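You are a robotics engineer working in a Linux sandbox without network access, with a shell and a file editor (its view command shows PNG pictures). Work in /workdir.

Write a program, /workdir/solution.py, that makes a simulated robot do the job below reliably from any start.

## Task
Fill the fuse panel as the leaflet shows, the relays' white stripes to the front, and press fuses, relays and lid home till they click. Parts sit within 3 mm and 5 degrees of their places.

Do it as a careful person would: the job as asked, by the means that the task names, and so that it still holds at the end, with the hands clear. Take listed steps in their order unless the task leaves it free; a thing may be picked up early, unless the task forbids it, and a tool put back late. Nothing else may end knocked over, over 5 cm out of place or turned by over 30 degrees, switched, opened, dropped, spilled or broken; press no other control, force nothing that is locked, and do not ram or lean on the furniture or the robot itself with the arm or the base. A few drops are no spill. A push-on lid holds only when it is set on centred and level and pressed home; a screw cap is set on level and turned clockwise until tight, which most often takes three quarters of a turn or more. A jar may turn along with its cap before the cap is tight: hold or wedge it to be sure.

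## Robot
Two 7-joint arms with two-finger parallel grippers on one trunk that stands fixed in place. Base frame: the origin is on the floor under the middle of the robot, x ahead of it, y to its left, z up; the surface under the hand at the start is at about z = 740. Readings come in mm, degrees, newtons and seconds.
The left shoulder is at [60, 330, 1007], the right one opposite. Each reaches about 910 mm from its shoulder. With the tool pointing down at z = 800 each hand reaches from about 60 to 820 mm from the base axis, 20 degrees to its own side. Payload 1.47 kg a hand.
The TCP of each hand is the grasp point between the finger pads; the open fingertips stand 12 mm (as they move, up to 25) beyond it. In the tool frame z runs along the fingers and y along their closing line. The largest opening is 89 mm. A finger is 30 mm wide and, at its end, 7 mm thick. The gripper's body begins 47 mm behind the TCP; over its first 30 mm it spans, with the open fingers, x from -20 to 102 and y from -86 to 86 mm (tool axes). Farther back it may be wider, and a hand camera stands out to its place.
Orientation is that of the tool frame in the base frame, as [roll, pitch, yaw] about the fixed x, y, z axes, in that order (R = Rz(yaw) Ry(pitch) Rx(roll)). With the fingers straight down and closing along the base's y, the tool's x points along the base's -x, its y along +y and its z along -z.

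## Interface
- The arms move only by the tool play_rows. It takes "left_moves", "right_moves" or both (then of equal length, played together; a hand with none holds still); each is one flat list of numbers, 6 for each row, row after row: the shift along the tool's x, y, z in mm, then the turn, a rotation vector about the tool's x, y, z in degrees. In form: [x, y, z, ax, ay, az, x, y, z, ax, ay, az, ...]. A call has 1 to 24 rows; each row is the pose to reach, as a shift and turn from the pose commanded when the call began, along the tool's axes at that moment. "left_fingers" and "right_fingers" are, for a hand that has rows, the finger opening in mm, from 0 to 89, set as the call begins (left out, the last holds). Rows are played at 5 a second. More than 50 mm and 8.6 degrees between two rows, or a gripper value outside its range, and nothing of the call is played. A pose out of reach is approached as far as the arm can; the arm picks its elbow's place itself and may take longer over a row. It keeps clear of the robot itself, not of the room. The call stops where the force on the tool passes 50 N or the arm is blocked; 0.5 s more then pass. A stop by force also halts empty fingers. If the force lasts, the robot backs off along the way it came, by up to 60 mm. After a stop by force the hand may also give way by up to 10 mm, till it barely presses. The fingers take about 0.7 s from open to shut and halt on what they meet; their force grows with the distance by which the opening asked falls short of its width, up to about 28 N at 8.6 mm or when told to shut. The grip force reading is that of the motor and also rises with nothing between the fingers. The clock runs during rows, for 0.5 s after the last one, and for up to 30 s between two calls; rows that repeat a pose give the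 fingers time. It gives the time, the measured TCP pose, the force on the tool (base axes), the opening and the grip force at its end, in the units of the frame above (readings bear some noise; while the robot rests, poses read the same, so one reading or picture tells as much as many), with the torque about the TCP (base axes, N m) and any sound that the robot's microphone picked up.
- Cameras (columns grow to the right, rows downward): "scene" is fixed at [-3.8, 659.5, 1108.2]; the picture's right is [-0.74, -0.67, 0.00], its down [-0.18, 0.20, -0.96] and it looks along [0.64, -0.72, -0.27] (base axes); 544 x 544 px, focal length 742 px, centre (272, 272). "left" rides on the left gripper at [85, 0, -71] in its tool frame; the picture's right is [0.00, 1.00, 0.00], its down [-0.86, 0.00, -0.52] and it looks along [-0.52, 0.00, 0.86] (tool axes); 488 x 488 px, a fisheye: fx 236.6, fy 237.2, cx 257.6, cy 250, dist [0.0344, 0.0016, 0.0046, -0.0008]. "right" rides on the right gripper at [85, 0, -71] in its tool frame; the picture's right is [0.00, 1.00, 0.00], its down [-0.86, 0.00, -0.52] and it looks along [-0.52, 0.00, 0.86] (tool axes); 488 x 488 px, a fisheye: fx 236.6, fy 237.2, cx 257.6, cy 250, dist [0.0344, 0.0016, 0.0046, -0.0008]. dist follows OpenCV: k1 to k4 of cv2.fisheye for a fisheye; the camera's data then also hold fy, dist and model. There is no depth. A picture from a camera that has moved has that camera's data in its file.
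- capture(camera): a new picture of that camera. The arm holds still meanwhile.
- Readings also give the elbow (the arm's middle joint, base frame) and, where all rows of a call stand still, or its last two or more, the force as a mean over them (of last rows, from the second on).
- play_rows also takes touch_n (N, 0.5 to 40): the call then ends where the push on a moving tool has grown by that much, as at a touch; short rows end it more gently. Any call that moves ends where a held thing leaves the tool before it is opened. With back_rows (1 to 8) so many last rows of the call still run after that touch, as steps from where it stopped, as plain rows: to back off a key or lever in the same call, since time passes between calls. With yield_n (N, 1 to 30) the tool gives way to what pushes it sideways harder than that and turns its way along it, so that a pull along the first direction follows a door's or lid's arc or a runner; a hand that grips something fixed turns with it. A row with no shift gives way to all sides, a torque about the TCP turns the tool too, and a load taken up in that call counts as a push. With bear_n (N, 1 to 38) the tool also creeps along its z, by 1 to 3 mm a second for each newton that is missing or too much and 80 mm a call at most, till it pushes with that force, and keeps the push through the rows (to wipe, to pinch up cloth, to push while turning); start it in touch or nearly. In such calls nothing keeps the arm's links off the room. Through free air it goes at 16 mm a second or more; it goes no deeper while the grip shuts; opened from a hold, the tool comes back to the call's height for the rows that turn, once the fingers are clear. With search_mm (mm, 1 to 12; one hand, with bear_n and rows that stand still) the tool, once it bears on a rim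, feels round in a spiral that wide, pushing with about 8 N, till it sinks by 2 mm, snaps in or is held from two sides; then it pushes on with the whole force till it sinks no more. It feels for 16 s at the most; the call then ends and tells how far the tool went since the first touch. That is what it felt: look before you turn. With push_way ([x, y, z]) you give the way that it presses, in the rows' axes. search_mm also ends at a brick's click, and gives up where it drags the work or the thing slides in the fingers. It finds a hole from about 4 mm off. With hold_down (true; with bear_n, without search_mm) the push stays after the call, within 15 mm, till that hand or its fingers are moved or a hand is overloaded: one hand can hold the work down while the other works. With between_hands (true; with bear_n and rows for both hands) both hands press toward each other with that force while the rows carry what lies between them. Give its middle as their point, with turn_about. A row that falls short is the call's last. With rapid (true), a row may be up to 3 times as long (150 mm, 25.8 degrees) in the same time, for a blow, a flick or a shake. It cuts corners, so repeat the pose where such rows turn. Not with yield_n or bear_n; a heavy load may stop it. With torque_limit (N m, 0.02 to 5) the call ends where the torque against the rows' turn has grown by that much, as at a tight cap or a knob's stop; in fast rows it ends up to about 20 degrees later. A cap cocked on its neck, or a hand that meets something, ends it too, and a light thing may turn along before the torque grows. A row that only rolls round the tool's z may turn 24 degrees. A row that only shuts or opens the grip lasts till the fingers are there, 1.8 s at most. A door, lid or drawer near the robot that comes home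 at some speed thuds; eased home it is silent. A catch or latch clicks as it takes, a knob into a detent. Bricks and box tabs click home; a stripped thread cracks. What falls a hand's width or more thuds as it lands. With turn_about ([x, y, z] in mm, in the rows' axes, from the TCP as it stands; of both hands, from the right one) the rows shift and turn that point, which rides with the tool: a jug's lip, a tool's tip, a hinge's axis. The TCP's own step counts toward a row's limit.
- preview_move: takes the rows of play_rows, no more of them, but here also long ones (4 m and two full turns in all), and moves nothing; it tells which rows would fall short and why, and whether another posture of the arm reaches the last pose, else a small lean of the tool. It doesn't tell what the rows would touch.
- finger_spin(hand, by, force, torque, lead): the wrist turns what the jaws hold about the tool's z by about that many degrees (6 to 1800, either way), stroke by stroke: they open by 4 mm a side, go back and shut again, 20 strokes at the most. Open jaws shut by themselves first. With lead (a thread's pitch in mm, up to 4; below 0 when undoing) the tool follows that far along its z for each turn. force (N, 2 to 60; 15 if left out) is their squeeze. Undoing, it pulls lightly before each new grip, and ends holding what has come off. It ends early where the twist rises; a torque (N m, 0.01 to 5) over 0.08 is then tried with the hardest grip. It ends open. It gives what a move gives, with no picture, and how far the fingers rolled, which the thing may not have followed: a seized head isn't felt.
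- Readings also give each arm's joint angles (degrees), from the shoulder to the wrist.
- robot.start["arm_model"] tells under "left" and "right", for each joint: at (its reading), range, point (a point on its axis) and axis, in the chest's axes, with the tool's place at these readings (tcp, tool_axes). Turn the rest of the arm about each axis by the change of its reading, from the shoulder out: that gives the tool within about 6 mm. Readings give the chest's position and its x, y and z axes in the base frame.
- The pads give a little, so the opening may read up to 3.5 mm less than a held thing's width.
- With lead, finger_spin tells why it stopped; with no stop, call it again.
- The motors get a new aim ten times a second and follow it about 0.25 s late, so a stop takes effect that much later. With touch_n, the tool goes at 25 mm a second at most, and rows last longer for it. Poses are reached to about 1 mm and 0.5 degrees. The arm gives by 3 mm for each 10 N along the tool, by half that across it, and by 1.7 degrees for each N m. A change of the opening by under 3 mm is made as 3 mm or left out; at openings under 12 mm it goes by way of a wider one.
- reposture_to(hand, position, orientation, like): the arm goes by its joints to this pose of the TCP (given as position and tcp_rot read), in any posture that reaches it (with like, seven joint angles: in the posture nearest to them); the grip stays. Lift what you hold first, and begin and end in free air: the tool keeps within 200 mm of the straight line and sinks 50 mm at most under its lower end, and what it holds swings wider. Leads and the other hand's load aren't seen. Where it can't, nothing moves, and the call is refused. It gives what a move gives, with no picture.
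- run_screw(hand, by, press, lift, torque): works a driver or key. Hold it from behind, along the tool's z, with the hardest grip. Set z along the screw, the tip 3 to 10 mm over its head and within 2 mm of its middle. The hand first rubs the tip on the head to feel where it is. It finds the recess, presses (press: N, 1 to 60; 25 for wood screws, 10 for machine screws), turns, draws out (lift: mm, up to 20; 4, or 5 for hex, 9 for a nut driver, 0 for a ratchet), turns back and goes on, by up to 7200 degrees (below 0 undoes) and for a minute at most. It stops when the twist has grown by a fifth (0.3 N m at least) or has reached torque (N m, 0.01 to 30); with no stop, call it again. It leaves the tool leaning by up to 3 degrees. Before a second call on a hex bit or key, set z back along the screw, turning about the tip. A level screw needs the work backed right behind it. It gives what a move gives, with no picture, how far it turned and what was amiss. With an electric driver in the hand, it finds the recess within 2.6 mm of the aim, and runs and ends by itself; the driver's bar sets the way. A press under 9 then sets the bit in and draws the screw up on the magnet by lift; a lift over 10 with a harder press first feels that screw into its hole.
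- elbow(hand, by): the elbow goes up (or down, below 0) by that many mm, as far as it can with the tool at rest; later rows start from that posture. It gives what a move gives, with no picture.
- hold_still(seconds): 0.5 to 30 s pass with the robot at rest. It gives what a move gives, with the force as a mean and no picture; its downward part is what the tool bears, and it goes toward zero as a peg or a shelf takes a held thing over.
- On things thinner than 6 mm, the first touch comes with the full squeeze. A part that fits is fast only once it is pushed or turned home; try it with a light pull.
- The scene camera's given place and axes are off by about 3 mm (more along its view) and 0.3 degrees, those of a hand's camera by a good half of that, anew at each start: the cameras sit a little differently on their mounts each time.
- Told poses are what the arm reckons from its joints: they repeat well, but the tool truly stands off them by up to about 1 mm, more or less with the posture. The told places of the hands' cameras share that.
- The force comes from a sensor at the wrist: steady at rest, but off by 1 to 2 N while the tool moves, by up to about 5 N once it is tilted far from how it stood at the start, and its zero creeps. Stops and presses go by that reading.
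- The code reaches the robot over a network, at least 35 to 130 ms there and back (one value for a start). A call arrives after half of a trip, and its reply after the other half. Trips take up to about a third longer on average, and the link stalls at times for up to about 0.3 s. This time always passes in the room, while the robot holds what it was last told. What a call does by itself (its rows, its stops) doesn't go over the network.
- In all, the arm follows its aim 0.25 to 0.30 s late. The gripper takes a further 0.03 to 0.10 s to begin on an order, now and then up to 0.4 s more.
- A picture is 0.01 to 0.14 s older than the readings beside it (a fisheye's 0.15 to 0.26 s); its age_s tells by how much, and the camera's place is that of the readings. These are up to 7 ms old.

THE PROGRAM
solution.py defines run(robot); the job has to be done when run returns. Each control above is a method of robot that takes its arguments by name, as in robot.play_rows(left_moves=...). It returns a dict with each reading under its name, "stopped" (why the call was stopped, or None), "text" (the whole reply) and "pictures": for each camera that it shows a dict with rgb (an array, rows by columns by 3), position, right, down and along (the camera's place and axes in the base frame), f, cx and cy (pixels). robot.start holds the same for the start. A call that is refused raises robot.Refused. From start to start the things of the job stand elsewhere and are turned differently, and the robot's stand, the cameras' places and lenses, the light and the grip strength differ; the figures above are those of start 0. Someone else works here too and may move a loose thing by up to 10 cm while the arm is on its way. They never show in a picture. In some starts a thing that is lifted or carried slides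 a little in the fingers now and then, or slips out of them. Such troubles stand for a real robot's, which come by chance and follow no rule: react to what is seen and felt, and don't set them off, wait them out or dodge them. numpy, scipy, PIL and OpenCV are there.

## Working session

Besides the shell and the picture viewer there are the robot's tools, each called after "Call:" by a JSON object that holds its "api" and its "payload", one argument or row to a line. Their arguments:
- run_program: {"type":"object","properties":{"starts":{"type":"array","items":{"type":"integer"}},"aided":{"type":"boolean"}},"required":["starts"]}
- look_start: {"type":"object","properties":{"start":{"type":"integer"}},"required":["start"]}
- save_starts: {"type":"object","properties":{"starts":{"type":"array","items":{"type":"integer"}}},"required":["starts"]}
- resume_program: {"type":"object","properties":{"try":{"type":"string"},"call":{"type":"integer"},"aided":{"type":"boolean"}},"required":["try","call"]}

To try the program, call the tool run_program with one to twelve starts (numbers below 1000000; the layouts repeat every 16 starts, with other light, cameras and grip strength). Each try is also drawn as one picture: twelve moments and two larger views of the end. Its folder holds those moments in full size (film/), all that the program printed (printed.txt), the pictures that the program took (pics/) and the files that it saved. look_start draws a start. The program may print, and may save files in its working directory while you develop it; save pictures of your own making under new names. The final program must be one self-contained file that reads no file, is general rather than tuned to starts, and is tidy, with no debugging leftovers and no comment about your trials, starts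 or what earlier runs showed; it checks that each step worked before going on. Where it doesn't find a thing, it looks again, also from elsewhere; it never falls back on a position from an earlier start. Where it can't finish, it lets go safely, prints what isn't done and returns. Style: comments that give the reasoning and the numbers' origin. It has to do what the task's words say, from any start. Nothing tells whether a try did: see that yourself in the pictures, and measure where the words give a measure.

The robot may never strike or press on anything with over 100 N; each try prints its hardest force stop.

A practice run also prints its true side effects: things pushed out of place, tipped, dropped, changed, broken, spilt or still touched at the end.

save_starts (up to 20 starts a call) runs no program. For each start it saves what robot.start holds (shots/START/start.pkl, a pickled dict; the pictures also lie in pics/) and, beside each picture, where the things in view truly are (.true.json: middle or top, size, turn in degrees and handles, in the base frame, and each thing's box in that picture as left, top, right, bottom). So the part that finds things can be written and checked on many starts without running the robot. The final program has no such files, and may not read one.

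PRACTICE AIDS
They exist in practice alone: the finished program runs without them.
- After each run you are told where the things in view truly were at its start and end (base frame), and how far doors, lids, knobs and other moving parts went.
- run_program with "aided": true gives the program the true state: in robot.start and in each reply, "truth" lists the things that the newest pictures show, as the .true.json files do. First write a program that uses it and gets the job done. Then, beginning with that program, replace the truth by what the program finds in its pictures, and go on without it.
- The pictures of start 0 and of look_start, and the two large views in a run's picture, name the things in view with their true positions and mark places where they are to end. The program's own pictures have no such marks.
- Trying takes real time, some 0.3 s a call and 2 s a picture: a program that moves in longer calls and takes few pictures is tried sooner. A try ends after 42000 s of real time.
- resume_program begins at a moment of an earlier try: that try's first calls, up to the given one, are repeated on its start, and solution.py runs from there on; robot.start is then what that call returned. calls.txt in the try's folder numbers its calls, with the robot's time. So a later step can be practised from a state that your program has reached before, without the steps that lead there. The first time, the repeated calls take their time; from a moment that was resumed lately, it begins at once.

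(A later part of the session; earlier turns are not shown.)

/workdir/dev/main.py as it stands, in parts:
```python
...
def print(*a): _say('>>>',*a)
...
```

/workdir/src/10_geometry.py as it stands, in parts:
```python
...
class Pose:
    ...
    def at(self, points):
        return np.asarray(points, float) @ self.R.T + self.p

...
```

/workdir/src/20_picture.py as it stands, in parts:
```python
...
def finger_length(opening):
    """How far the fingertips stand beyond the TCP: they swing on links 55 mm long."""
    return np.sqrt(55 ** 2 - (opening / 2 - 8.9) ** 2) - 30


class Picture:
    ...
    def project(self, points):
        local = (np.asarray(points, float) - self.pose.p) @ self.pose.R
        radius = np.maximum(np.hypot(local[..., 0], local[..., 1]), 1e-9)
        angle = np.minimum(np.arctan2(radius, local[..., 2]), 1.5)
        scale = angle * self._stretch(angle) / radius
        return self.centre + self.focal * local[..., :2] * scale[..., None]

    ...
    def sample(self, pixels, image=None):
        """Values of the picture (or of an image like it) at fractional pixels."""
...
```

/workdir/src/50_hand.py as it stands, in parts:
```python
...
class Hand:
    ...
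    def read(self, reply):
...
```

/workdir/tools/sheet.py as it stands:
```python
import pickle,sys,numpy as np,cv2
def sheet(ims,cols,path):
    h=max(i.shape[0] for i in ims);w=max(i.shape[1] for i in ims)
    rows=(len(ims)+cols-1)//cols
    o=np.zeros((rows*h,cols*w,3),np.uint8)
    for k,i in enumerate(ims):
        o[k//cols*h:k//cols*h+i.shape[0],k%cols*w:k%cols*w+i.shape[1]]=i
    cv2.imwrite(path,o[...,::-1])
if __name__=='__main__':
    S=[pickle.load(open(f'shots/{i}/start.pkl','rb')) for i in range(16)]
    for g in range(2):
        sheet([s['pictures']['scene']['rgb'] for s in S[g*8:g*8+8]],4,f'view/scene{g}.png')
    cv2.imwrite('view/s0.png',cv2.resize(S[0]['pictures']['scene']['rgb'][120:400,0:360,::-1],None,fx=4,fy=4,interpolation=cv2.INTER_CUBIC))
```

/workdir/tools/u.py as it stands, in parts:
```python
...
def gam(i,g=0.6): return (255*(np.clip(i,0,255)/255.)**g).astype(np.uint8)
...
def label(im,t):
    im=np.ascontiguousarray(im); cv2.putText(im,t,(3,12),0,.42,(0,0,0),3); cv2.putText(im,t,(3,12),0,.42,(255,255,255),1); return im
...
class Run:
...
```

View /workdir/runs/032_start9/film.png

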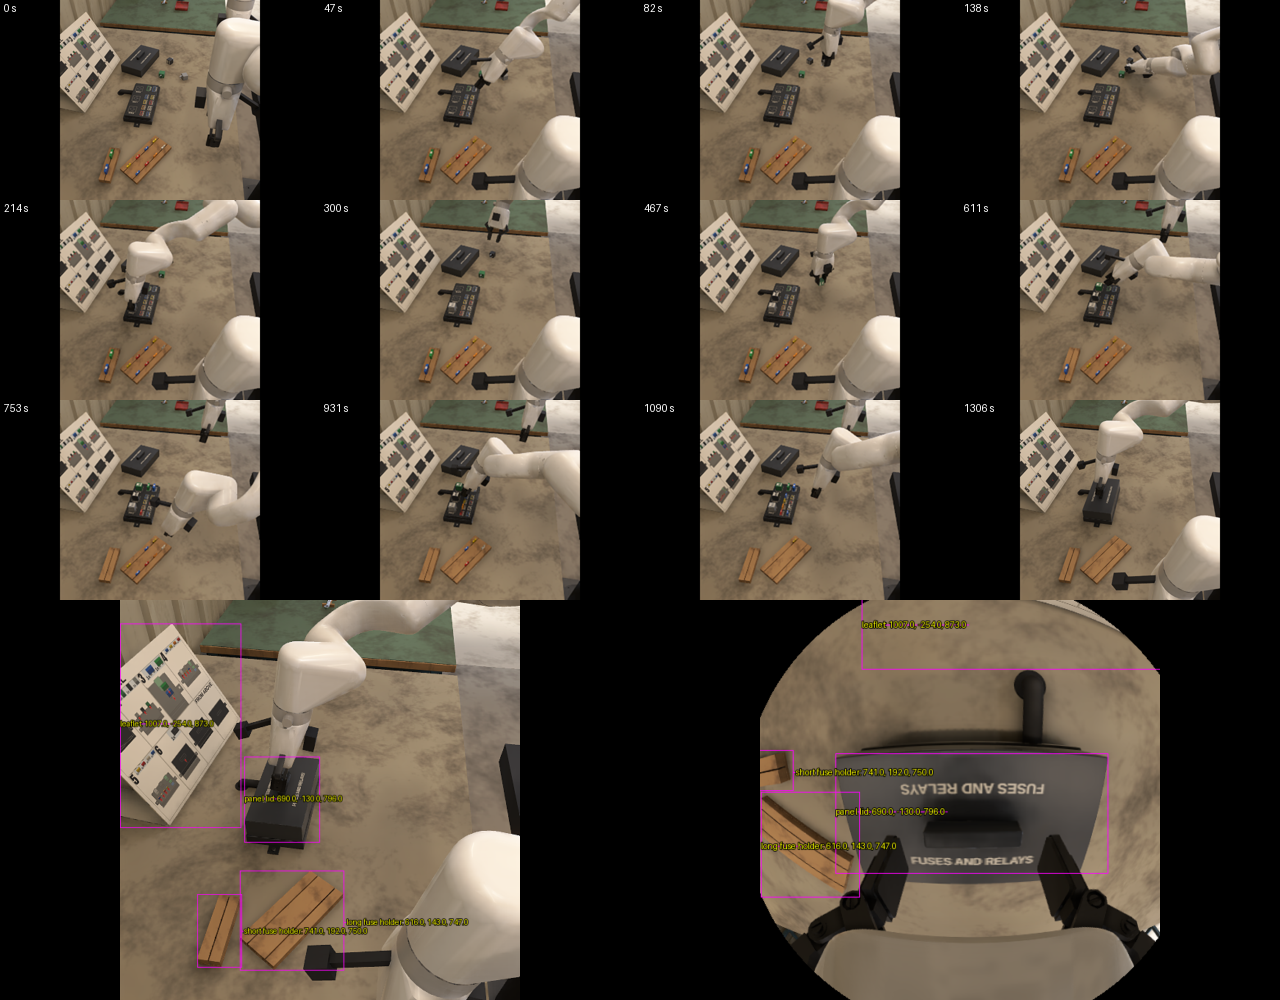

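```bash
cd /workdir && grep -v "examine\|panel #" runs/032_start3/trace.txt | sed 's/  */ /g' | cut -c1-215 | sed -n 1,75p
```

```text
[0 0s] survey 0
[24 36s] calib left -0.41 1.13 0.31 -0.02 -0.26 -0.16 690.0 -31.4 776.0 -90.01
[35 51s] calib right -1.79 2.66 3.72 0.03 -0.36 -0.03 690.5 -30.4 776.0 -90.07
[35 51s] ===== relay grey -66 30.3
[161 186s] picked #43 right lean 16 head 12 (1.7) w 28.5 at 510.0 -232.9 759.0 yaw -78 tilt 0 | err 2.0 0.1 -28.0 yaw -78.0 tilt 1 q 19 6 -7 146 2 12 -1
[164 190s] measure #44 (2.2) tip moved -0.4 0.6 -0.1 turn 0.5 -0.8 -0.4 at 540.2 36.4 834.8 yaw -89 tilt 1 | err 1.2 -0.6 -0.2 yaw -89.0 tilt 2
[194 216s] press CLICK xy 0.4 -0.5 | 8.8/2 7.9/4 7.5/6 7.1/7 6.9/8 5.8/10 5.0/15 4.2/19 0.1/19 3.8/22 side 4.1 drift 0.7 true 720 36 784 t0
[196 221s] ===== relay black 0 30.3
[213 243s] picked #49 right lean 10 head -18 (2.7) w 28.1 at 526.1 -290.7 759.0 yaw -109 tilt 0 | err 0.1 0.3 -28.0 yaw -109.0 tilt 0 q 18 10 -12 137 -6 24 30
[216 248s] measure #50 (2.4) tip moved 0.1 0.8 1.2 turn -0.0 0.8 0.1 at 540.7 -30.1 835.2 yaw -90 tilt 1 | err 0.7 -1.1 -0.8 yaw -90.0 tilt 0
[244 271s] press CLICK xy -0.4 0.1 | 7.6/3 6.9/4 6.5/5 6.2/6 5.8/7 4.4/9 3.9/14 2.9/19 2.5/19 side 2.3 drift 0.8 true 720 -30 784 t1
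[246 274s] ===== relay green 66 30.3
[282 322s] picked #58 right lean 10 head 7 (2.9) w 28.5 at 561.8 -170.3 759.1 yaw -84 tilt 0 | err 1.8 -0.3 -27.9 yaw -83.0 tilt 2 q 25 18 -7 126 1 26 11
[285 325s] measure #59 (2.3) tip moved -0.4 0.6 0.4 turn 0.5 -0.2 -0.4 at 540.3 -97.1 835.2 yaw -90 tilt 0 | err 0.3 -0.1 -0.8 yaw -90.0 tilt 1
[312 348s] press CLICK xy 0.1 -0.0 | 9.2/3 8.6/4 8.1/5 7.8/6 6.8/8 6.3/11 5.7/14 4.9/18 4.5/20 side 3.7 drift 0.7 true 720 -96 784 t1
[314 351s] ===== maxi green 75 -11.5
[330 374s] picked #63 left lean 22 head 23 (2.9) w 29.2 at 798.4 221.9 764.2 yaw -65 tilt 0 | err 0.4 -0.1 -27.8 yaw -66.0 tilt 0 q 18 53 -11 69 -7 41 41
[333 379s] measure #64 (2.9) tip moved -0.0 0.0 0.2 turn -0.0 -1.1 0.0 at 540.8 -105.3 831.9 yaw -90 tilt 1 | err -0.2 -0.3 -0.1 yaw -90.0 tilt 0
[361 402s] press CLICK xy 0.1 -0.0 | 11.2/2 11.2/4 9.0/2 8.0/5 7.8/6 5.3/7 4.8/11 4.0/14 1.0/15 3.4/17 side 2.8 drift 2.3 true 678 -105 781 t1
[363 405s] ===== maxi blue 75 -38.5
[377 425s] picked #68 left lean 16 head 24 (3.1) w 29.2 at 773.6 276.8 764.0 yaw -65 tilt 0 | err -0.4 0.8 -28.0 yaw -66.0 tilt 0 q 12 49 -8 74 -3 44 33
[380 431s] measure #69 (2.8) tip moved 0.8 0.0 0.1 turn -0.0 0.0 0.0 at 540.5 -104.7 833.6 yaw -90 tilt 0 | err 0.5 0.3 -0.4 yaw -90.0 tilt 1
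[397 445s] press miss xy -0.1 -0.6 | 11.5/3 11.5/4 11.5/6 11.5/7 11.5/9 11.5/11 side 2.6 drift 0.5 true 650 -107 793 t1
[410 456s] press miss xy -0.7 -0.8 | 11.5/3 11.5/4 11.6/6 11.6/8 11.6/8 11.6/11 side 1.6 drift 0.6 true 652 -107 793 t0
[423 466s] press miss xy -0.2 0.2 | 11.6/3 11.6/4 11.6/6 11.6/7 11.6/8 11.6/11 side 2.1 drift 0.3 true 648 -106 793 t1
[436 477s] press miss xy 0.8 -0.1 | 11.5/3 11.5/3 11.5/6 11.5/7 11.5/9 11.5/11 side 1.9 drift 0.9 true 651 -108 793 t0
[456 493s] press in xy 0.3 0.1 | 8.0/2 7.7/4 5.6/4 5.2/6 4.8/7 3.9/9 2.6/13 2.6/13 side 3.2 drift 0.4 true 651 -105 782 t1
[458 495s] resists True
[460 499s] push_home
[480 520s] press CLICK xy 0.1 0.1 | 1.6/4 1.6/6 1.7/8 1.7/11 1.7/12 -0.0/12 side 2.2 drift 0.9 true 651 -105 780 t0
[481 522s] ===== blade red -83 -11.5
[496 543s] picked #73 left lean 10 head 21 (3.5) w 19.2 at 489.9 200.0 756.6 yaw -69 tilt 0 | err 0.9 0.0 -28.4 yaw -69.0 tilt 0 q 20 8 -2 139 -14 26 51
[499 547s] measure #74 (2.8) tip moved 0.5 0.2 0.2 turn -0.0 0.3 -0.0 at 541.7 52.0 833.3 yaw -90 tilt 0 | err 0.7 -0.0 -0.7 yaw -90.0 tilt 1
[528 570s] press CLICK xy 0.0 -0.2 | 6.2/3 5.6/4 5.3/6 5.2/7 5.2/9 5.2/13 5.0/17 3.7/20 1.5/24 1.0/26 side 3.2 drift 1.4 true 678 53 779 t3
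[530 574s] ===== blade orange -49 -11.5
[554 604s] picked #80 left lean 10 head 22 (2.3 2.1 2.2) w 19.2 at 511.5 159.6 756.0 yaw -68 tilt 0 | err 4.5 2.6 -28.0 yaw -68.0 tilt 0 q 18 13 4 131 -16 29 58
[557 608s] measure #81 (2.8) tip moved -4.2 -0.0 -0.9 turn 0.1 0.8 -0.1 at 536.5 18.9 834.0 yaw -90 tilt 1 | err 0.5 -0.1 -1.0 yaw -90.0 tilt 0
[585 630s] press CLICK xy 0.1 0.0 | 6.6/4 6.1/5 5.5/7 5.6/8 5.6/10 5.6/13 5.5/18 4.1/23 2.5/26 2.5/26 side 3.4 drift 1.3 true 678 19 779 t3
[587 634s] ===== blade yellow -15 -11.5
[600 652s] picked #85 left lean 10 head 21 (2.3) w 19.2 at 512.7 259.7 756.5 yaw -69 tilt 0 | err -0.3 0.7 -28.5 yaw -69.0 tilt 0 q 2 9 8 138 -15 25 44
[603 656s] measure #86 (2.4) tip moved 0.2 -0.0 0.1 turn 0.0 -0.4 -0.0 at 541.4 -15.2 834.4 yaw -90 tilt 1 | err 0.4 -0.2 -0.6 yaw -90.0 tilt 0
[619 670s] press miss xy 0.5 -0.1 | 6.6/4 6.1/5 6.1/6 6.1/8 6.1/9 6.1/9 side 2.5 drift 0.2 true 678 -17 785 t2
[649 694s] press in xy 0.1 0.1 | 7.1/2 6.4/4 6.1/5 6.0/7 6.1/10 6.0/12 5.8/16 5.5/22 4.0/26 1.5/28 1.4/32 0.3/35 side 5.1 drift 1.6 true 680 -15 782 t12
[651 696s] resists True
[653 699s] push_home
[677 719s] press CLICK xy 0.9 -0.2 | 4.4/4 4.3/5 4.2/7 4.1/9 4.0/10 4.0/14 3.7/19 3.7/24 3.4/25 side 3.2 drift 2.8 true 678 -15 779 t3
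[679 722s] ===== blade blue 19 -11.5
[691 739s] picked #90 left lean 10 head 22 (3.0) w 19.2 at 472.8 243.3 757.3 yaw -68 tilt 0 | err -0.2 0.3 -27.7 yaw -68.0 tilt 0 q -12 4 24 145 -18 25 51
[694 744s] measure #91 (2.5) tip moved 0.7 0.0 0.2 turn -0.0 0.8 0.0 at 540.3 -49.0 834.6 yaw -90 tilt 1 | err 1.3 -0.0 0.6 yaw -90.0 tilt 0
[709 757s] press miss xy -0.3 0.1 | 6.4/4 6.3/6 6.3/8 6.3/9 6.3/2 6.3/9 side 2.3 drift 0.4 true 678 -51 785 t2
[720 766s] press miss xy 0.9 -0.0 | 6.8/3 6.8/5 6.8/7 6.8/8 6.8/10 6.8/10 side 1.5 drift 0.6 true 679 -50 786 t2
[731 776s] press miss xy -0.4 -0.1 | 6.9/5 6.9/5 6.9/7 6.9/10 6.9/3 6.9/10 side 2.4 drift 0.8 true 675 -50 786 t2
[743 786s] press miss xy 0.5 -0.5 | 6.6/4 6.6/6 6.7/7 6.7/9 6.7/11 6.7/11 side 1.2 drift 0.6 true 677 -52 786 t2
[768 806s] press CLICK xy 0.2 0.6 | 7.3/3 7.0/4 6.7/4 6.2/6 5.8/8 5.8/11 5.4/16 4.3/19 3.3/24 1.3/26 1.0/27 side 2.5 drift 0.6 true 678 -49 780 t1
[770 809s] ===== blade blue -83 -38.5
[784 829s] picked #95 left lean 10 head 22 (3.1) w 19.2 at 548.9 174.9 757.3 yaw -68 tilt 0 | err 0.9 -0.1 -27.7 yaw -68.0 tilt 0 q -12 21 32 124 -30 34 63
[787 832s] measure #96 (2.4) tip moved 0.6 0.1 0.2 turn 0.0 1.3 -0.0 at 541.3 52.4 833.8 yaw -90 tilt 1 | err 1.3 -0.6 0.8 yaw -90.0 tilt 0
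[814 854s] press CLICK xy 0.2 -0.5 | 7.9/2 7.6/4 7.2/6 7.2/8 7.2/11 7.2/14 6.6/20 2.9/21 1.7/26 1.7/26 side 3.7 drift 1.3 true 651 53 779 t2
[816 857s] ===== blade white -49 -38.5
[830 876s] picked #100 left lean 10 head 22 (1.5) w 19.2 at 525.0 114.6 757.1 yaw -68 tilt 0 | err 1.0 -0.4 -28.9 yaw -68.0 tilt 0 q -12 23 40 123 -37 38 76
[833 880s] measure #101 (2.1) tip moved 0.7 -0.0 0.2 turn 0.0 0.2 -0.0 at 541.1 18.5 833.9 yaw -90 tilt 0 | err 1.1 0.5 -0.1 yaw -90.0 tilt 0
[848 892s] press miss xy 0.4 -0.5 | 6.9/3 6.9/5 6.7/6 6.7/8 6.7/11 6.7/11 side 2.1 drift 0.3 true 651 17 785 t1
[872 912s] press CLICK xy 0.2 -0.4 | 7.4/3 7.0/4 6.9/4 6.7/8 6.7/8 6.7/13 6.2/20 5.8/23 3.6/28 3.3/29 side 4.7 drift 1.4 true 652 19 779 t6
[875 916s] ===== blade red -15 -38.5
[889 935s] picked #105 left lean 10 head 21 (3.5) w 19.2 at 530.2 217.3 756.4 yaw -67 tilt 0 | err 0.2 0.3 -27.6 yaw -69.0 tilt 0 q -34 20 48 131 -38 32 64
[892 939s] measure #106 (2.7) tip moved 0.2 -0.0 0.1 turn 0.0 1.1 -0.0 at 540.7 -15.1 832.2 yaw -90 tilt 1 | err -0.3 -0.1 -0.8 yaw -89.0 tilt 1
[908 953s] press miss xy -0.1 -0.6 | 6.7/4 6.7/4 6.7/7 6.6/8 6.6/10 6.6/10 side 3.1 drift 0.5 true 651 -17 786 t1
[919 962s] press miss xy 0.4 -0.2 | 6.7/3 6.7/6 6.7/8 6.7/8 6.7/12 6.7/12 side 3.2 drift 0.6 true 654 -16 786 t1
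[930 971s] press miss xy 0.5 -0.2 | 6.6/3 6.6/5 6.6/7 6.6/8 6.6/11 6.6/11 side 1.6 drift 1.0 true 649 -16 786 t6
[940 980s] press miss xy -0.4 -0.3 | 6.7/3 6.7/5 6.7/8 6.7/10 6.7/2 6.7/10 side 2.7 drift 0.6 true 651 -18 786 t6
[966 1000s] press in xy 0.5 -0.9 | 7.1/2 6.6/4 6.0/6 5.8/7 5.6/9 5.5/13 5.3/18 3.1/22 2.6/26 1.0/31 0.3/32 side 5.8 drift 0.7 true 652 -15 782 t8
[968 1002s] resists True
[970 1005s] push_home
[989 1022s] press CLICK xy -0.1 0.5 | 3.7/2 3.7/5 3.7/7 3.8/8 3.7/11 3.7/14 3.3/19 3.3/22 side 2.6 drift 1.4 true 651 -15 779 t0
[990 1024s] ===== blade yellow 19 -38.5
```

```bash
cd /workdir && cat > /tmp/fb.py <<'E'
exec(open('/workdir/tools/u.py').read())
ims=[]
for n in sys.argv[1:]:
    R=Run(n)
    for hand in ('left','right'):
        ks=[k for k,e in enumerate(R.E) if e['hand']==hand and e['width']<1.5 and e['step']][:5]; out=[]
        for k in ks:
            p=R[k]; ys=np.arange(-14,14.01,.1); tip=finger_length(0)
            pts=np.array([[[15,y,tip-z] for z in (1,2,3,4,5,6)] for y in ys])
            prof=p.sample(p.project(p.tool.at(pts)))[...,1].mean(1); g=np.gradient(cv2.GaussianBlur(prof[None],(0,0),3)[0])
            a,b=ys[np.argmin(g*(ys<-3))],ys[np.argmax(g*(ys>3))]; out.append(((a+b)/2,b-a))
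        if ks:
            ims.append(label(cv2.resize(gam(p.sample(p.project(p.tool.at(np.array([[[15,y,tip-z] for y in ys] for z in np.arange(-8,20,.1)]))))),(280,280)),n+hand)); cv2.line(ims[-1],(140,0),(140,60),(255,255,0))
        print(n,hand,'panel y',p.e['panel'][0][:2].round(1),np.array(out).T.round(2).tolist())
cv2.imwrite('/workdir/view/m.png',np.vstack([np.hstack(ims[:4]),np.hstack(ims[4:8])])[...,::-1])
E
python3 /tmp/fb.py 032_start0 032_start3 032_start5 032_start9; for s in 0 5 9; do grep "press miss" runs/032_start$s/trace.txt | sed 's/|.*side/side/' | cut -c1-100; echo; done
```

```text
032_start0 left panel y [638.9 -30.8] [[0.9, 0.95, 0.9, 0.9, 0.9], [12.0, 12.1, 12.2, 12.2, 12.2]]
032_start0 right panel y [639.7 -31.4] [[0.7, 1.0, 1.05, 0.85, 0.85], [12.2, 12.2, 12.1, 12.1, 12.1]]
032_start3 left panel y [690.  -31.4] [[1.4, 1.4, 1.1, 0.95, 1.2], [12.4, 12.4, 12.4, 12.5, 12.4]]
032_start3 right panel y [690.5 -30.4] [[1.15, 1.35, 1.2, 1.25, 0.65], [12.3, 12.3, 12.2, 12.3, 12.3]]
032_start5 left panel y [689.6 -31.1] [[0.95, 0.55, 0.85, 1.15, 1.35], [12.1, 12.1, 12.1, 12.1, 12.1]]
032_start5 right panel y [691.1 -30.6] [[0.75, 0.55, 0.65, 0.95, 0.85], [12.5, 12.5, 12.5, 12.5, 12.5]]
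032_start9 left panel y [ 690.3 -129. ] [[-0.4, -0.85, -0.45, -0.5, -0.95], [12.6, 12.5, 12.7, 12.6, 12.7]]
032_start9 right panel y [ 690.7 -130.4] [[-0.4, -0.55, -0.65, -0.85, -0.85], [12.0, 11.9, 11.9, 11.9, 11.9]]
[328 415s] press miss xy 0.7 0.1 side 1.9 drift 1.3 true 629 -105 793 t1

[471 607s] press miss xy 0.4 -0.9 side 1.5 drift 0.7 true 679 51 785 t3
[482 617s] press miss xy 0.2 -0.0 side 2.2 drift 0.2 true 680 52 786 t3
[493 627s] press miss xy -0.1 -0.7 side 2.1 drift 1.0 true 676 51 786 t8
[504 638s] press miss xy -0.4 0.4 side 2.8 drift 0.1 true 677 51 786 t7
[514 647s] press miss xy 0.1 -0.0 side 2.5 drift 0.4 true 677 53 786 t8
[525 657s] press miss xy -0.4 -0.3 side 2.8 drift 0.1 true 679 51 785 t8
[536 667s] press miss xy -0.0 -0.0 side 2.4 drift 0.4 true 674 52 786 t7
[547 677s] press miss xy 0.4 -0.2 side 2.3 drift 0.3 true 678 50 786 t8
[559 688s] press miss xy 0.2 -0.1 side 3.1 drift 1.0 true 676 54 786 t7
[568 698s] press miss xy 0.5 -0.4 side 2.0 drift 0.7 true 676 49 787 t8
[631 765s] press miss xy 0.5 -0.4 side 1.6 drift 0.3 true 678 17 785 t2
[644 777s] press miss xy 1.2 -0.0 side 1.7 drift 1.0 true 679 18 786 t5
[655 787s] press miss xy -0.6 -0.0 side 1.9 drift 0.4 true 675 18 786 t5
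[667 798s] press miss xy -0.0 -0.2 side 2.1 drift 1.0 true 676 16 786 t5
[869 1032s] press miss xy 0.8 -0.3 side 2.7 drift 0.2 true 651 17 785 t1

[130 190s] press miss xy 0.5 0.4 side 2.8 drift 1.8 true 720 -64 793 t0
[144 202s] press miss xy 0.0 0.3 side 2.9 drift 0.6 true 723 -64 795 t1
[885 1104s] press miss xy 0.1 -0.2 side 1.6 drift 0.5 true 649 -114 786 t1
```

View /workdir/view/m.png

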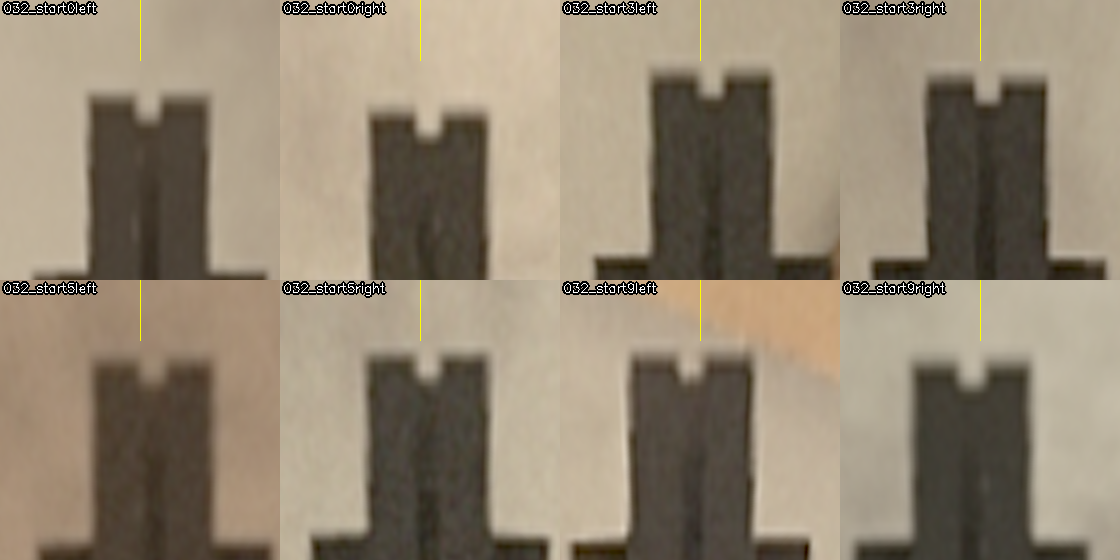

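```bash
cd /workdir && ls && wc -l src/*.py && cat mk.sh && cat src/10_geometry.py src/20_picture.py
```

```text
dev
mk.sh
pics
runs
shots
solution.py
src
start0
tools
view
   84 src/10_geometry.py
   86 src/20_picture.py
  115 src/30_panel.py
   59 src/40_colour.py
  160 src/42_shape.py
  187 src/44_find.py
   44 src/48_grips.py
  204 src/50_hand.py
  515 src/60_job.py
 1454 total
#!/bin/bash
# usage: mk.sh dev/file.py  -> solution.py = src + guard + file
cat src/*.py dev/guard.py "$1" > solution.py
from collections import namedtuple

import cv2
import numpy as np
from scipy.optimize import least_squares
from scipy.spatial.transform import Rotation

UP = np.array([0.0, 0.0, 1.0])
TABLE_Z = 740.0
CLEAR_Z = 810.0      # the lid's handle and a seated relay, the tallest things, end at 804


class Trouble(Exception):
    """A step did not work out; the message tells what was seen or felt."""


class NotFound(Trouble):
    """A trouble that another attempt would not mend."""


# ------------------------------------------------------------------ geometry

def turn(vector):
    """Rotation matrix of a rotation vector in degrees."""
    return Rotation.from_rotvec(np.asarray(vector, float), degrees=True).as_matrix()


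def turn_vector(matrix):
    return Rotation.from_matrix(matrix).as_rotvec(degrees=True)


def spin(degrees):
    return turn(UP * degrees)


def heading(vector):
    return np.degrees(np.arctan2(vector[1], vector[0]))


def level(degrees):
    """Level unit vector with this heading."""
    return spin(degrees)[:, 0]


def wrap(degrees, period=360.0):
    return (degrees + period / 2) % period - period / 2


def unit(vector):
    return vector / np.maximum(np.linalg.norm(vector, axis=-1, keepdims=True), 1e-9)


class Pose:
    """A frame: place p and axes R (as columns). A * B is B, given in A, in A's parent."""

    def __init__(self, p, R=np.eye(3)):
        self.p, self.R = np.array(p, float), np.array(R, float)

    def __mul__(self, other):
        return Pose(self.at(other.p), self.R @ other.R)

    def at(self, points):
        return np.asarray(points, float) @ self.R.T + self.p

    def inverse(self):
        return Pose(-self.R.T @ self.p, self.R.T)

    def moved(self, shift, rotation=(0, 0, 0)):
        """Shifted, and turned about its own origin, both along the parent's axes."""
        return Pose(self.p + shift, turn(rotation) @ self.R)

    @property
    def yaw(self):
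        return heading(self.R[:, 0])


def tool_axes(towards, lean):
    """Fingers down, leaning to point towards a heading; the camera is on that side."""
    return spin(towards) @ turn([0, -lean, 0]) @ np.diag([1.0, -1.0, -1.0])



def lean_of(axes):
    return np.degrees(np.arctan2(axes[2, 0], -axes[2, 2]))

# ------------------------------------------------------------------ pictures

def finger_length(opening):
    """How far the fingertips stand beyond the TCP: they swing on links 55 mm long."""
    return np.sqrt(55 ** 2 - (opening / 2 - 8.9) ** 2) - 30


class Picture:
    """A hand camera's picture. Its pose has the axes right, down and along."""

    def __init__(self, data, tool, opening, mount):
        self.rgb = data["rgb"].astype(np.float32)
        self.focal = np.array([data["f"], data["fy"]])
        self.centre = np.array([data["cx"], data["cy"]])
        self.dist = data["dist"]
        self.tool = tool
        axes = np.column_stack([data["right"], data["down"], data["along"]])
        self.told = Pose(data["position"], Rotation.from_matrix(axes).as_matrix())
        self.remount(mount)
        self.colours = self.bare = None          # see relate_to_table

        # Clear is 1 inside the lens's circle, but 0 on the fingers and below their knuckles.
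        self.clear = np.zeros(self.rgb.shape[:2], np.float32)
        cv2.circle(self.clear, tuple(map(int, self.centre)), int(1.02 * self.focal[0]), 1, -1)
        self.clear[int(self.centre[1] + .52 * self.focal[1]):] = 0
        for side in (-1, 1):
            for thick, short in ((9, -1), (17, 16), (30, 40)):
                self.hide(tool.at([(x, side * (opening / 2 + y), z)
                                   for x in (-16, 16) for y in (-.6, thick)
                                   for z in (finger_length(opening) - short, -40)]))

    def hide(self, corners):
        """Mark what lies behind a convex thing as telling nothing."""
        pixels = self.project(corners).round().astype(np.int32)
        cv2.fillConvexPoly(self.clear, cv2.convexHull(pixels), 0)

    def remount(self, mount):
        """Correct the told pose by the mount's error (shift and turn in tool axes)."""
        self.pose = self.told.moved(self.tool.R @ mount[:3], self.tool.R @ mount[3:])

    def _stretch(self, angle):
        k, square = self.dist, angle * angle
        return 1 + square * (k[0] + square * (k[1] + square * (k[2] + square * k[3])))

    def project(self, points):
        local = (np.asarray(points, float) - self.pose.p) @ self.pose.R
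        radius = np.maximum(np.hypot(local[..., 0], local[..., 1]), 1e-9)
        angle = np.minimum(np.arctan2(radius, local[..., 2]), 1.5)
        scale = angle * self._stretch(angle) / radius
        return self.centre + self.focal * local[..., :2] * scale[..., None]

    def rays(self, pixels):
        flat = (np.asarray(pixels, float) - self.centre) / self.focal
        angle = bent = np.maximum(np.linalg.norm(flat, axis=-1, keepdims=True), 1e-9)
        for _ in range(6):
            angle = bent / self._stretch(angle)
        local = np.concatenate([flat * np.sin(angle) / bent, np.cos(angle)], -1)
        return local @ self.pose.R.T

    def at_height(self, pixels, z):
        rays = self.rays(pixels)
        return self.pose.p + rays * (z - self.pose.p[2]) / np.minimum(rays[..., 2:], -1e-3)

    def sample(self, pixels, image=None):
        """Values of the picture (or of an image like it) at fractional pixels."""
        image, how = (self.rgb, cv2.INTER_CUBIC) if image is None else (image, cv2.INTER_LINEAR)
        flat = pixels.reshape(-1, 2).astype(np.float32)
        count = len(flat)
        table = np.vstack([flat, np.zeros((256 - count % 256, 2), np.float32)]).reshape(-1, 256, 2)
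        values = cv2.remap(image, table, None, how)
        values = values.reshape((-1,) + image.shape[2:])[:count]
        return values.reshape(pixels.shape[:-1] + image.shape[2:])

    def plan(self, frame, width, depth, pitch, image=None):
        """The xy plane of a frame as seen from above: x to the right, y up."""
        return self.sample(self.project(frame.at(grid(width, depth, pitch))), image)


def grid(width, depth, pitch):
    """Points of a centred plan, row by row from its back to its front."""
    columns, rows = int(width / pitch), int(depth / pitch)
    x, y = np.meshgrid((np.arange(columns) - (columns - 1) / 2) * pitch,
                       ((rows - 1) / 2 - np.arange(rows)) * pitch)
    return np.dstack([x, y, np.zeros_like(x)])
```

```bash
cd /workdir && cat src/48_grips.py src/50_hand.py
```

```text
# ------------------------------------------------------------------ grips
# Every part is taken by its ends, so that the fingers fit between its neighbours in the panel
# and the camera looks at it from behind. A grasp is the tool's pose in the part's frame.

# opening: before the grip; width: as read in the grip; floor: height of the fingers' lowest
# corner above the part's underside; seat: height of that underside above the panel when home;
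# entry: the way from where the part meets the panel till it is home; hop: a little less than
# the width of its funnel; probe: the force at which a part that has found its way has given.
Grip = namedtuple("Grip", "opening width floor seat entry hop probe")
GRIPS = {"relay": Grip(45, 28.4, 4, .8, 10.7, 1.9, 13),
         "maxi": Grip(41, 29.3, 4, .6, 12, 1.6, 9),
         "blade": Grip(27, 19.1, 2, .1, 6.4, 1.3, 9),
         "lid": Grip(85, 69.9, 48, -12, 12, 2.2, 9)}
# How far a load may be off the planned grasp (spreads for search: ahead, along the closing line
# and up), as it is taken, and once it has slid or pivoted between the pads.
TAKEN, SLID = (2.5, .4, .5, .5, 1.2, .5), (2.5, .6, 4, .5, 10, .5)
LEANS = (10, 16, 22, 28, 34, 40, 46, 52)   # leaning the tool lets the arm reach farther
TIP_FROM, TIP_TO = -30, 60     # the widest leans at which camera and wrist keep off the table
PIVOT_LEAN, PIVOT_TO = 50, 22  # the lean while a fuse is pivoted, and that at which it is upright after


def end_grasp(kind, lean):
    """For an upright part. The more the fingers lean, the nearer their corner comes to it."""
    grip, axes = GRIPS[kind], tool_axes(90, lean)
    ahead = min(SHAPES[kind].depth, 28) / 4 + 8 * max(0, 1 - lean / 45)
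    corner = np.array([0, -ahead, grip.floor])
    return Pose(corner - axes @ [-15, 0, finger_length(grip.width)], axes)


def relay_grasp(relay, towards, lean):
    """For a relay however it rests: the fingertips at the middle of its body."""
    axes = tool_axes(towards, lean)
    return relay.pose.inverse() * Pose(relay.middle - 21 * axes[:, 2], axes)


def flat_grasp(fuse, towards):
    """For a fallen fuse: its cap 4 mm inside the fingers' corner, their tips 1 mm off the floor."""
    shape, axes = fuse.shape, tool_axes(towards, 0)
    cap = fuse.pose.at(UP * (shape.height - 1.5))
    corner = 11 if axes[:, 0] @ fuse.pose.R[:, 2] < -.5 else -11
    tip = finger_length(GRIPS[fuse.kind].width) + 1 - (1.5 if fuse.upturned else shape.depth / 2)
    return fuse.pose.inverse() * Pose(cap - axes @ [corner, 0, tip], axes)

# ------------------------------------------------------------------ the hands

CAMERA = np.array([85.0, 0.0, -71.0])      # in the tool frame
# From arm_model: the last wrist joint is 247 mm behind the TCP, the one before it 76 mm
# beside that, and the stretched arm spans 649 mm. The rest is kept for the elbow.
WRIST_BACK, WRIST_ASIDE, ARM_SPAN = 247.0, 76.0, 632.0
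CRUISE_Z = CLEAR_Z + 50                    # a relay's pins hang 42 mm below the TCP


def fingertips(opening):
    """The corners of the fingers' ends, in the tool frame."""
    return np.array([(x, side * (opening / 2 + y), finger_length(opening))
                     for x in (-15, 15) for side in (-1, 1) for y in (0, 7)])


def gripper_points(opening):
    """Points all over the gripper, in the tool frame, with a few mm to spare."""
    tip, half = finger_length(opening), opening / 2
    fingers = [(x, side * (half + y), tip - z) for x in (-15, 0, 15) for side in (-1, 1)
               for y, z in ((2, 0), (9, 0), (10, 14), (18, 20), (26, 40), (42, 60))]
    body = [(x, y, z) for x, half_width, z in ((-25, 60, -47), (30, 60, -47), (70, 28, -45), (108, 28, -45),
                                               (118, 28, -80), (-45, 50, -90), (-50, 40, -130))
            for y in np.linspace(-half_width, half_width, 5)]
    return np.array(fingers + body)


class Hand:
    def __init__(self, robot, name):
        self.robot, self.name = robot, name
        self.side = 1 if name == "left" else -1
        self.shoulder = np.array([60.0, 330.0 * self.side, 1007.0])
        self.mount = np.zeros(6)         # its camera's error, see calibrate
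        self.table = self.panel = None   # the table's colour and the panel's pose, as it sees them
        self.load = None                 # the part that it holds, posed in the tool frame
        self.lost_at = None              # where a load slipped out
        self.clicked = False             # whether a fit was heard to snap
        self.tare = np.zeros(3)          # the force that it read in free air before a push
        self.read(robot.start)

    def read(self, reply):
        def value(key):
            return np.array(reply[f"{self.name}_{key}"], float)
        axes = Rotation.from_euler("xyz", value("tcp_rot"), degrees=True).as_matrix()
        self.pose = Pose(value("position"), axes)
        self.force, self.joints = value("wrist_force"), value("joint angles")
        self.width = float(value("width"))
        self.stopped, self.text = reply["stopped"], reply["text"]
        self.clicked |= "snap" in self.text

    def split(self, pose):
        """An orientation as a tilt (rotation vector) and the camera's heading before it.

        Also gives the heading from the shoulder to the wrist: with the camera on that
        side, joint 7 is in the middle of its range.
        """
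        fingers = pose.R[:, 2]
        tilt = unit(np.cross(-UP, fingers)) * np.degrees(np.arccos(np.clip(-fingers[2], -1, 1)))
        outward = heading(pose.p - WRIST_BACK * fingers - self.shoulder)
        return tilt, outward + wrap(heading(turn(-tilt) @ pose.R[:, 0]) - outward), outward

    def reaches(self, pose):
        """Whether the arm gets there, with room in joint 7 and clear of the leaflet."""
        fingers = pose.R[:, 2]
        wrist = pose.p - WRIST_BACK * fingers - self.shoulder
        lengthwise = wrist @ fingers
        span = np.hypot(lengthwise, np.linalg.norm(wrist - lengthwise * fingers) - WRIST_ASIDE)
        _, camera, outward = self.split(pose)
        # A lean across the arm rolls joint 5, and joint 7 has to make up for it.
        off = abs(camera - outward)
        roll = max(off, off + 1.15 * lean_of(pose.R) * np.sin(np.radians(off)))
        x, y, z = (self.panel or Pose([2000, 0, 0], spin(-90))).inverse().at(pose.at([120, 0, -60]))
        return (260 < span < ARM_SPAN and off < 130 and roll < 150
                and (y < LEAFLET_BEHIND + .7 * (z + PANEL_Z - TABLE_Z) or abs(x) > 380))

    def path(self, goal, step):
        """Poses on a straight line to the goal, turning the way joint 7 allows."""
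        tilt, camera, outward = self.split(self.pose)
        wound = outward + self.side * self.joints[6]
        camera = wound + wrap(camera - wound)
        new_tilt, new_camera, _ = self.split(goal)
        angle = np.hypot(np.linalg.norm(new_tilt - tilt), new_camera - camera)
        count = int(max(np.linalg.norm(goal.p - self.pose.p) / step, angle / 7.5)) + 1
        return [Pose(self.pose.p + share * (goal.p - self.pose.p),
                     turn(tilt + share * (new_tilt - tilt))
                     @ tool_axes(camera + share * (new_camera - camera), 0))
                for share in np.arange(1, count + 1) / count]

    def play(self, poses, fingers=None, **options):
        """One call. Rows count from the commanded pose, which in free air is the read one."""
        steps = [self.pose.inverse() * pose for pose in poses]
        options[self.name + "_moves"] = [float(number) for step in steps
                                         for number in (*step.p, *turn_vector(step.R))]
        if fingers is not None:
            options[self.name + "_fingers"] = float(fingers)
        self.read(self.robot.play_rows(**options))
        if self.load and self.width < GRIPS[self.load.kind].width - 5:
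            self.lost_at, self.load = self.pose.at(self.load.middle), None
            raise Trouble("it slipped out of the fingers")

    def move(self, goal, fingers=None, step=40.0):
        """Go to a pose through free air and come to rest there."""
        for _ in range(4):
            poses = self.path(goal, step)
            self.play((poses + poses[-1:])[:24], fingers)
            if self.stopped:
                if self.load:
                    self.grip(0)                 # tells whether the load is still there
                raise Trouble(f"the {self.name} hand was stopped: {self.stopped}")
            off = self.pose.inverse() * goal
            if np.linalg.norm(off.p) < 2 and np.linalg.norm(turn_vector(off.R)) < 1:
                return
        raise Trouble(f"the {self.name} hand does not get to {goal.p.round()}")

    def raised(self, pose):
        """The pose, lifted so far that gripper and load pass over everything on the table."""
        height = CRUISE_Z + (35 if self.load and self.load.kind == "lid" else 0)
        return pose.moved(UP * max(0, height - pose.p[2]))

    def rise(self):
        if self.raised(self.pose).p[2] > self.pose.p[2] + 8:
            self.move(self.raised(self.pose), step=15)

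    def travel(self, goal, fingers=None):
        """Up, across and down to a pose."""
        self.rise()
        self.move(self.raised(goal), fingers, step=30 if self.load else 40)
        if self.pose.p[2] > goal.p[2] + 2:
            self.move(goal, step=15)

    def feel_down(self, depth, step, force):
        """Lower the tool, but stop at a touch; tells whether there was one."""
        count, start = int(np.ceil(depth / step)), self.pose
        self.play([start.moved(-UP * depth * (row + 1) / count) for row in range(count)], touch_n=force)
        return bool(self.stopped)

    def grip(self, opening):
        self.play([self.pose] * 4, opening)

    def unwind(self):
        """After strong leans the arm may go on with its wrist flipped: set that right."""
        if abs(self.joints[4]) < 75 and self.joints[5] > 5 and abs(self.joints[2]) < 75:
            return
        self.travel(Pose([*self.pose.p[:2], max(self.pose.p[2], 930)], self.pose.R))
        place = [520.0, float(np.clip(self.pose.p[1], -400, 400)), 950.0]
        outward = heading(place - self.shoulder)
        angles = Rotation.from_matrix(tool_axes(outward, 10)).as_euler("xyz", degrees=True)
        self.read(self.robot.reposture_to(
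            hand=self.name, position=place, orientation=angles.tolist(),
            like=[float(-self.side * outward), 20, 0, 110, 0, 45, 0]))

    def park(self):
        """Out of the other hand's way, and clear of the work."""
        rest = Pose([450, self.side * 380, 980], tool_axes(0, 10))
        if np.linalg.norm(self.pose.p - rest.p) > 10:
            self.travel(rest)
            self.unwind()
            self.travel(rest)

    def picture(self):
        data = self.robot.capture(camera=self.name)["pictures"][self.name]
        picture = Picture(data, self.pose, self.width, self.mount)
        picture.hand = self
        table = relate_to_table(picture, self.table)
        self.table = table if self.table is None else self.table
        return picture

    def view(self, target, height, aside=0, beyond=0, swing=0, lean=16):
        """A pose with the camera so far above a target, to its left and beyond it; or None.

        The fingers hide what lies more than 27 degrees behind the tool's axis, so where the
        arm needs a greater lean to get there, the camera looks from the near side.
        """
        towards = heading(target - self.shoulder) + swing
        for tried in sorted(range(0, 57, 4), key=lambda angle: abs(angle - lean)):
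            axes = tool_axes(towards, tried)
            ahead = min(beyond, height * np.tan(np.radians(20 - tried)))
            pose = Pose(target + spin(towards) @ [ahead, aside, height] - axes @ CAMERA, axes)
            pose = pose.moved(UP * max(0, CLEAR_Z + 32 - pose.p[2]))
            if self.reaches(pose):
                return pose
        return None

    def calibrate(self, pictures, panel):
        """Find the camera mount's error: the panel has to lie alike in all the pictures."""
        seen = [(picture, fit_panel(picture, panel)) for picture in pictures]
        seen = [(picture, picture.pose.inverse() * pose) for picture, pose in seen if pose]
        if len(seen) < 3:
            raise Trouble(f"the {self.name} camera does not make out the panel")

        def misfit(x):
            # Weights: a told pose is good to 0.5 mm and 0.15 degrees, a mount to 3 mm and 0.25.
            errors = [x[:3] / 3, x[3:6] / .25]
            for picture, local in seen:
                picture.remount(x[:6])
                pose = picture.pose * local
                errors += [(pose.p - [x[6], x[7], PANEL_Z]) / .5,
                           turn_vector(pose.R @ spin(-x[8])) / .15]
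            return np.concatenate(errors)

        x = least_squares(misfit, [0] * 6 + [*panel.p[:2], panel.yaw], loss="soft_l1").x
        self.mount = x[:6]
        self.panel = Pose([x[6], x[7], PANEL_Z], spin(x[8]))
```

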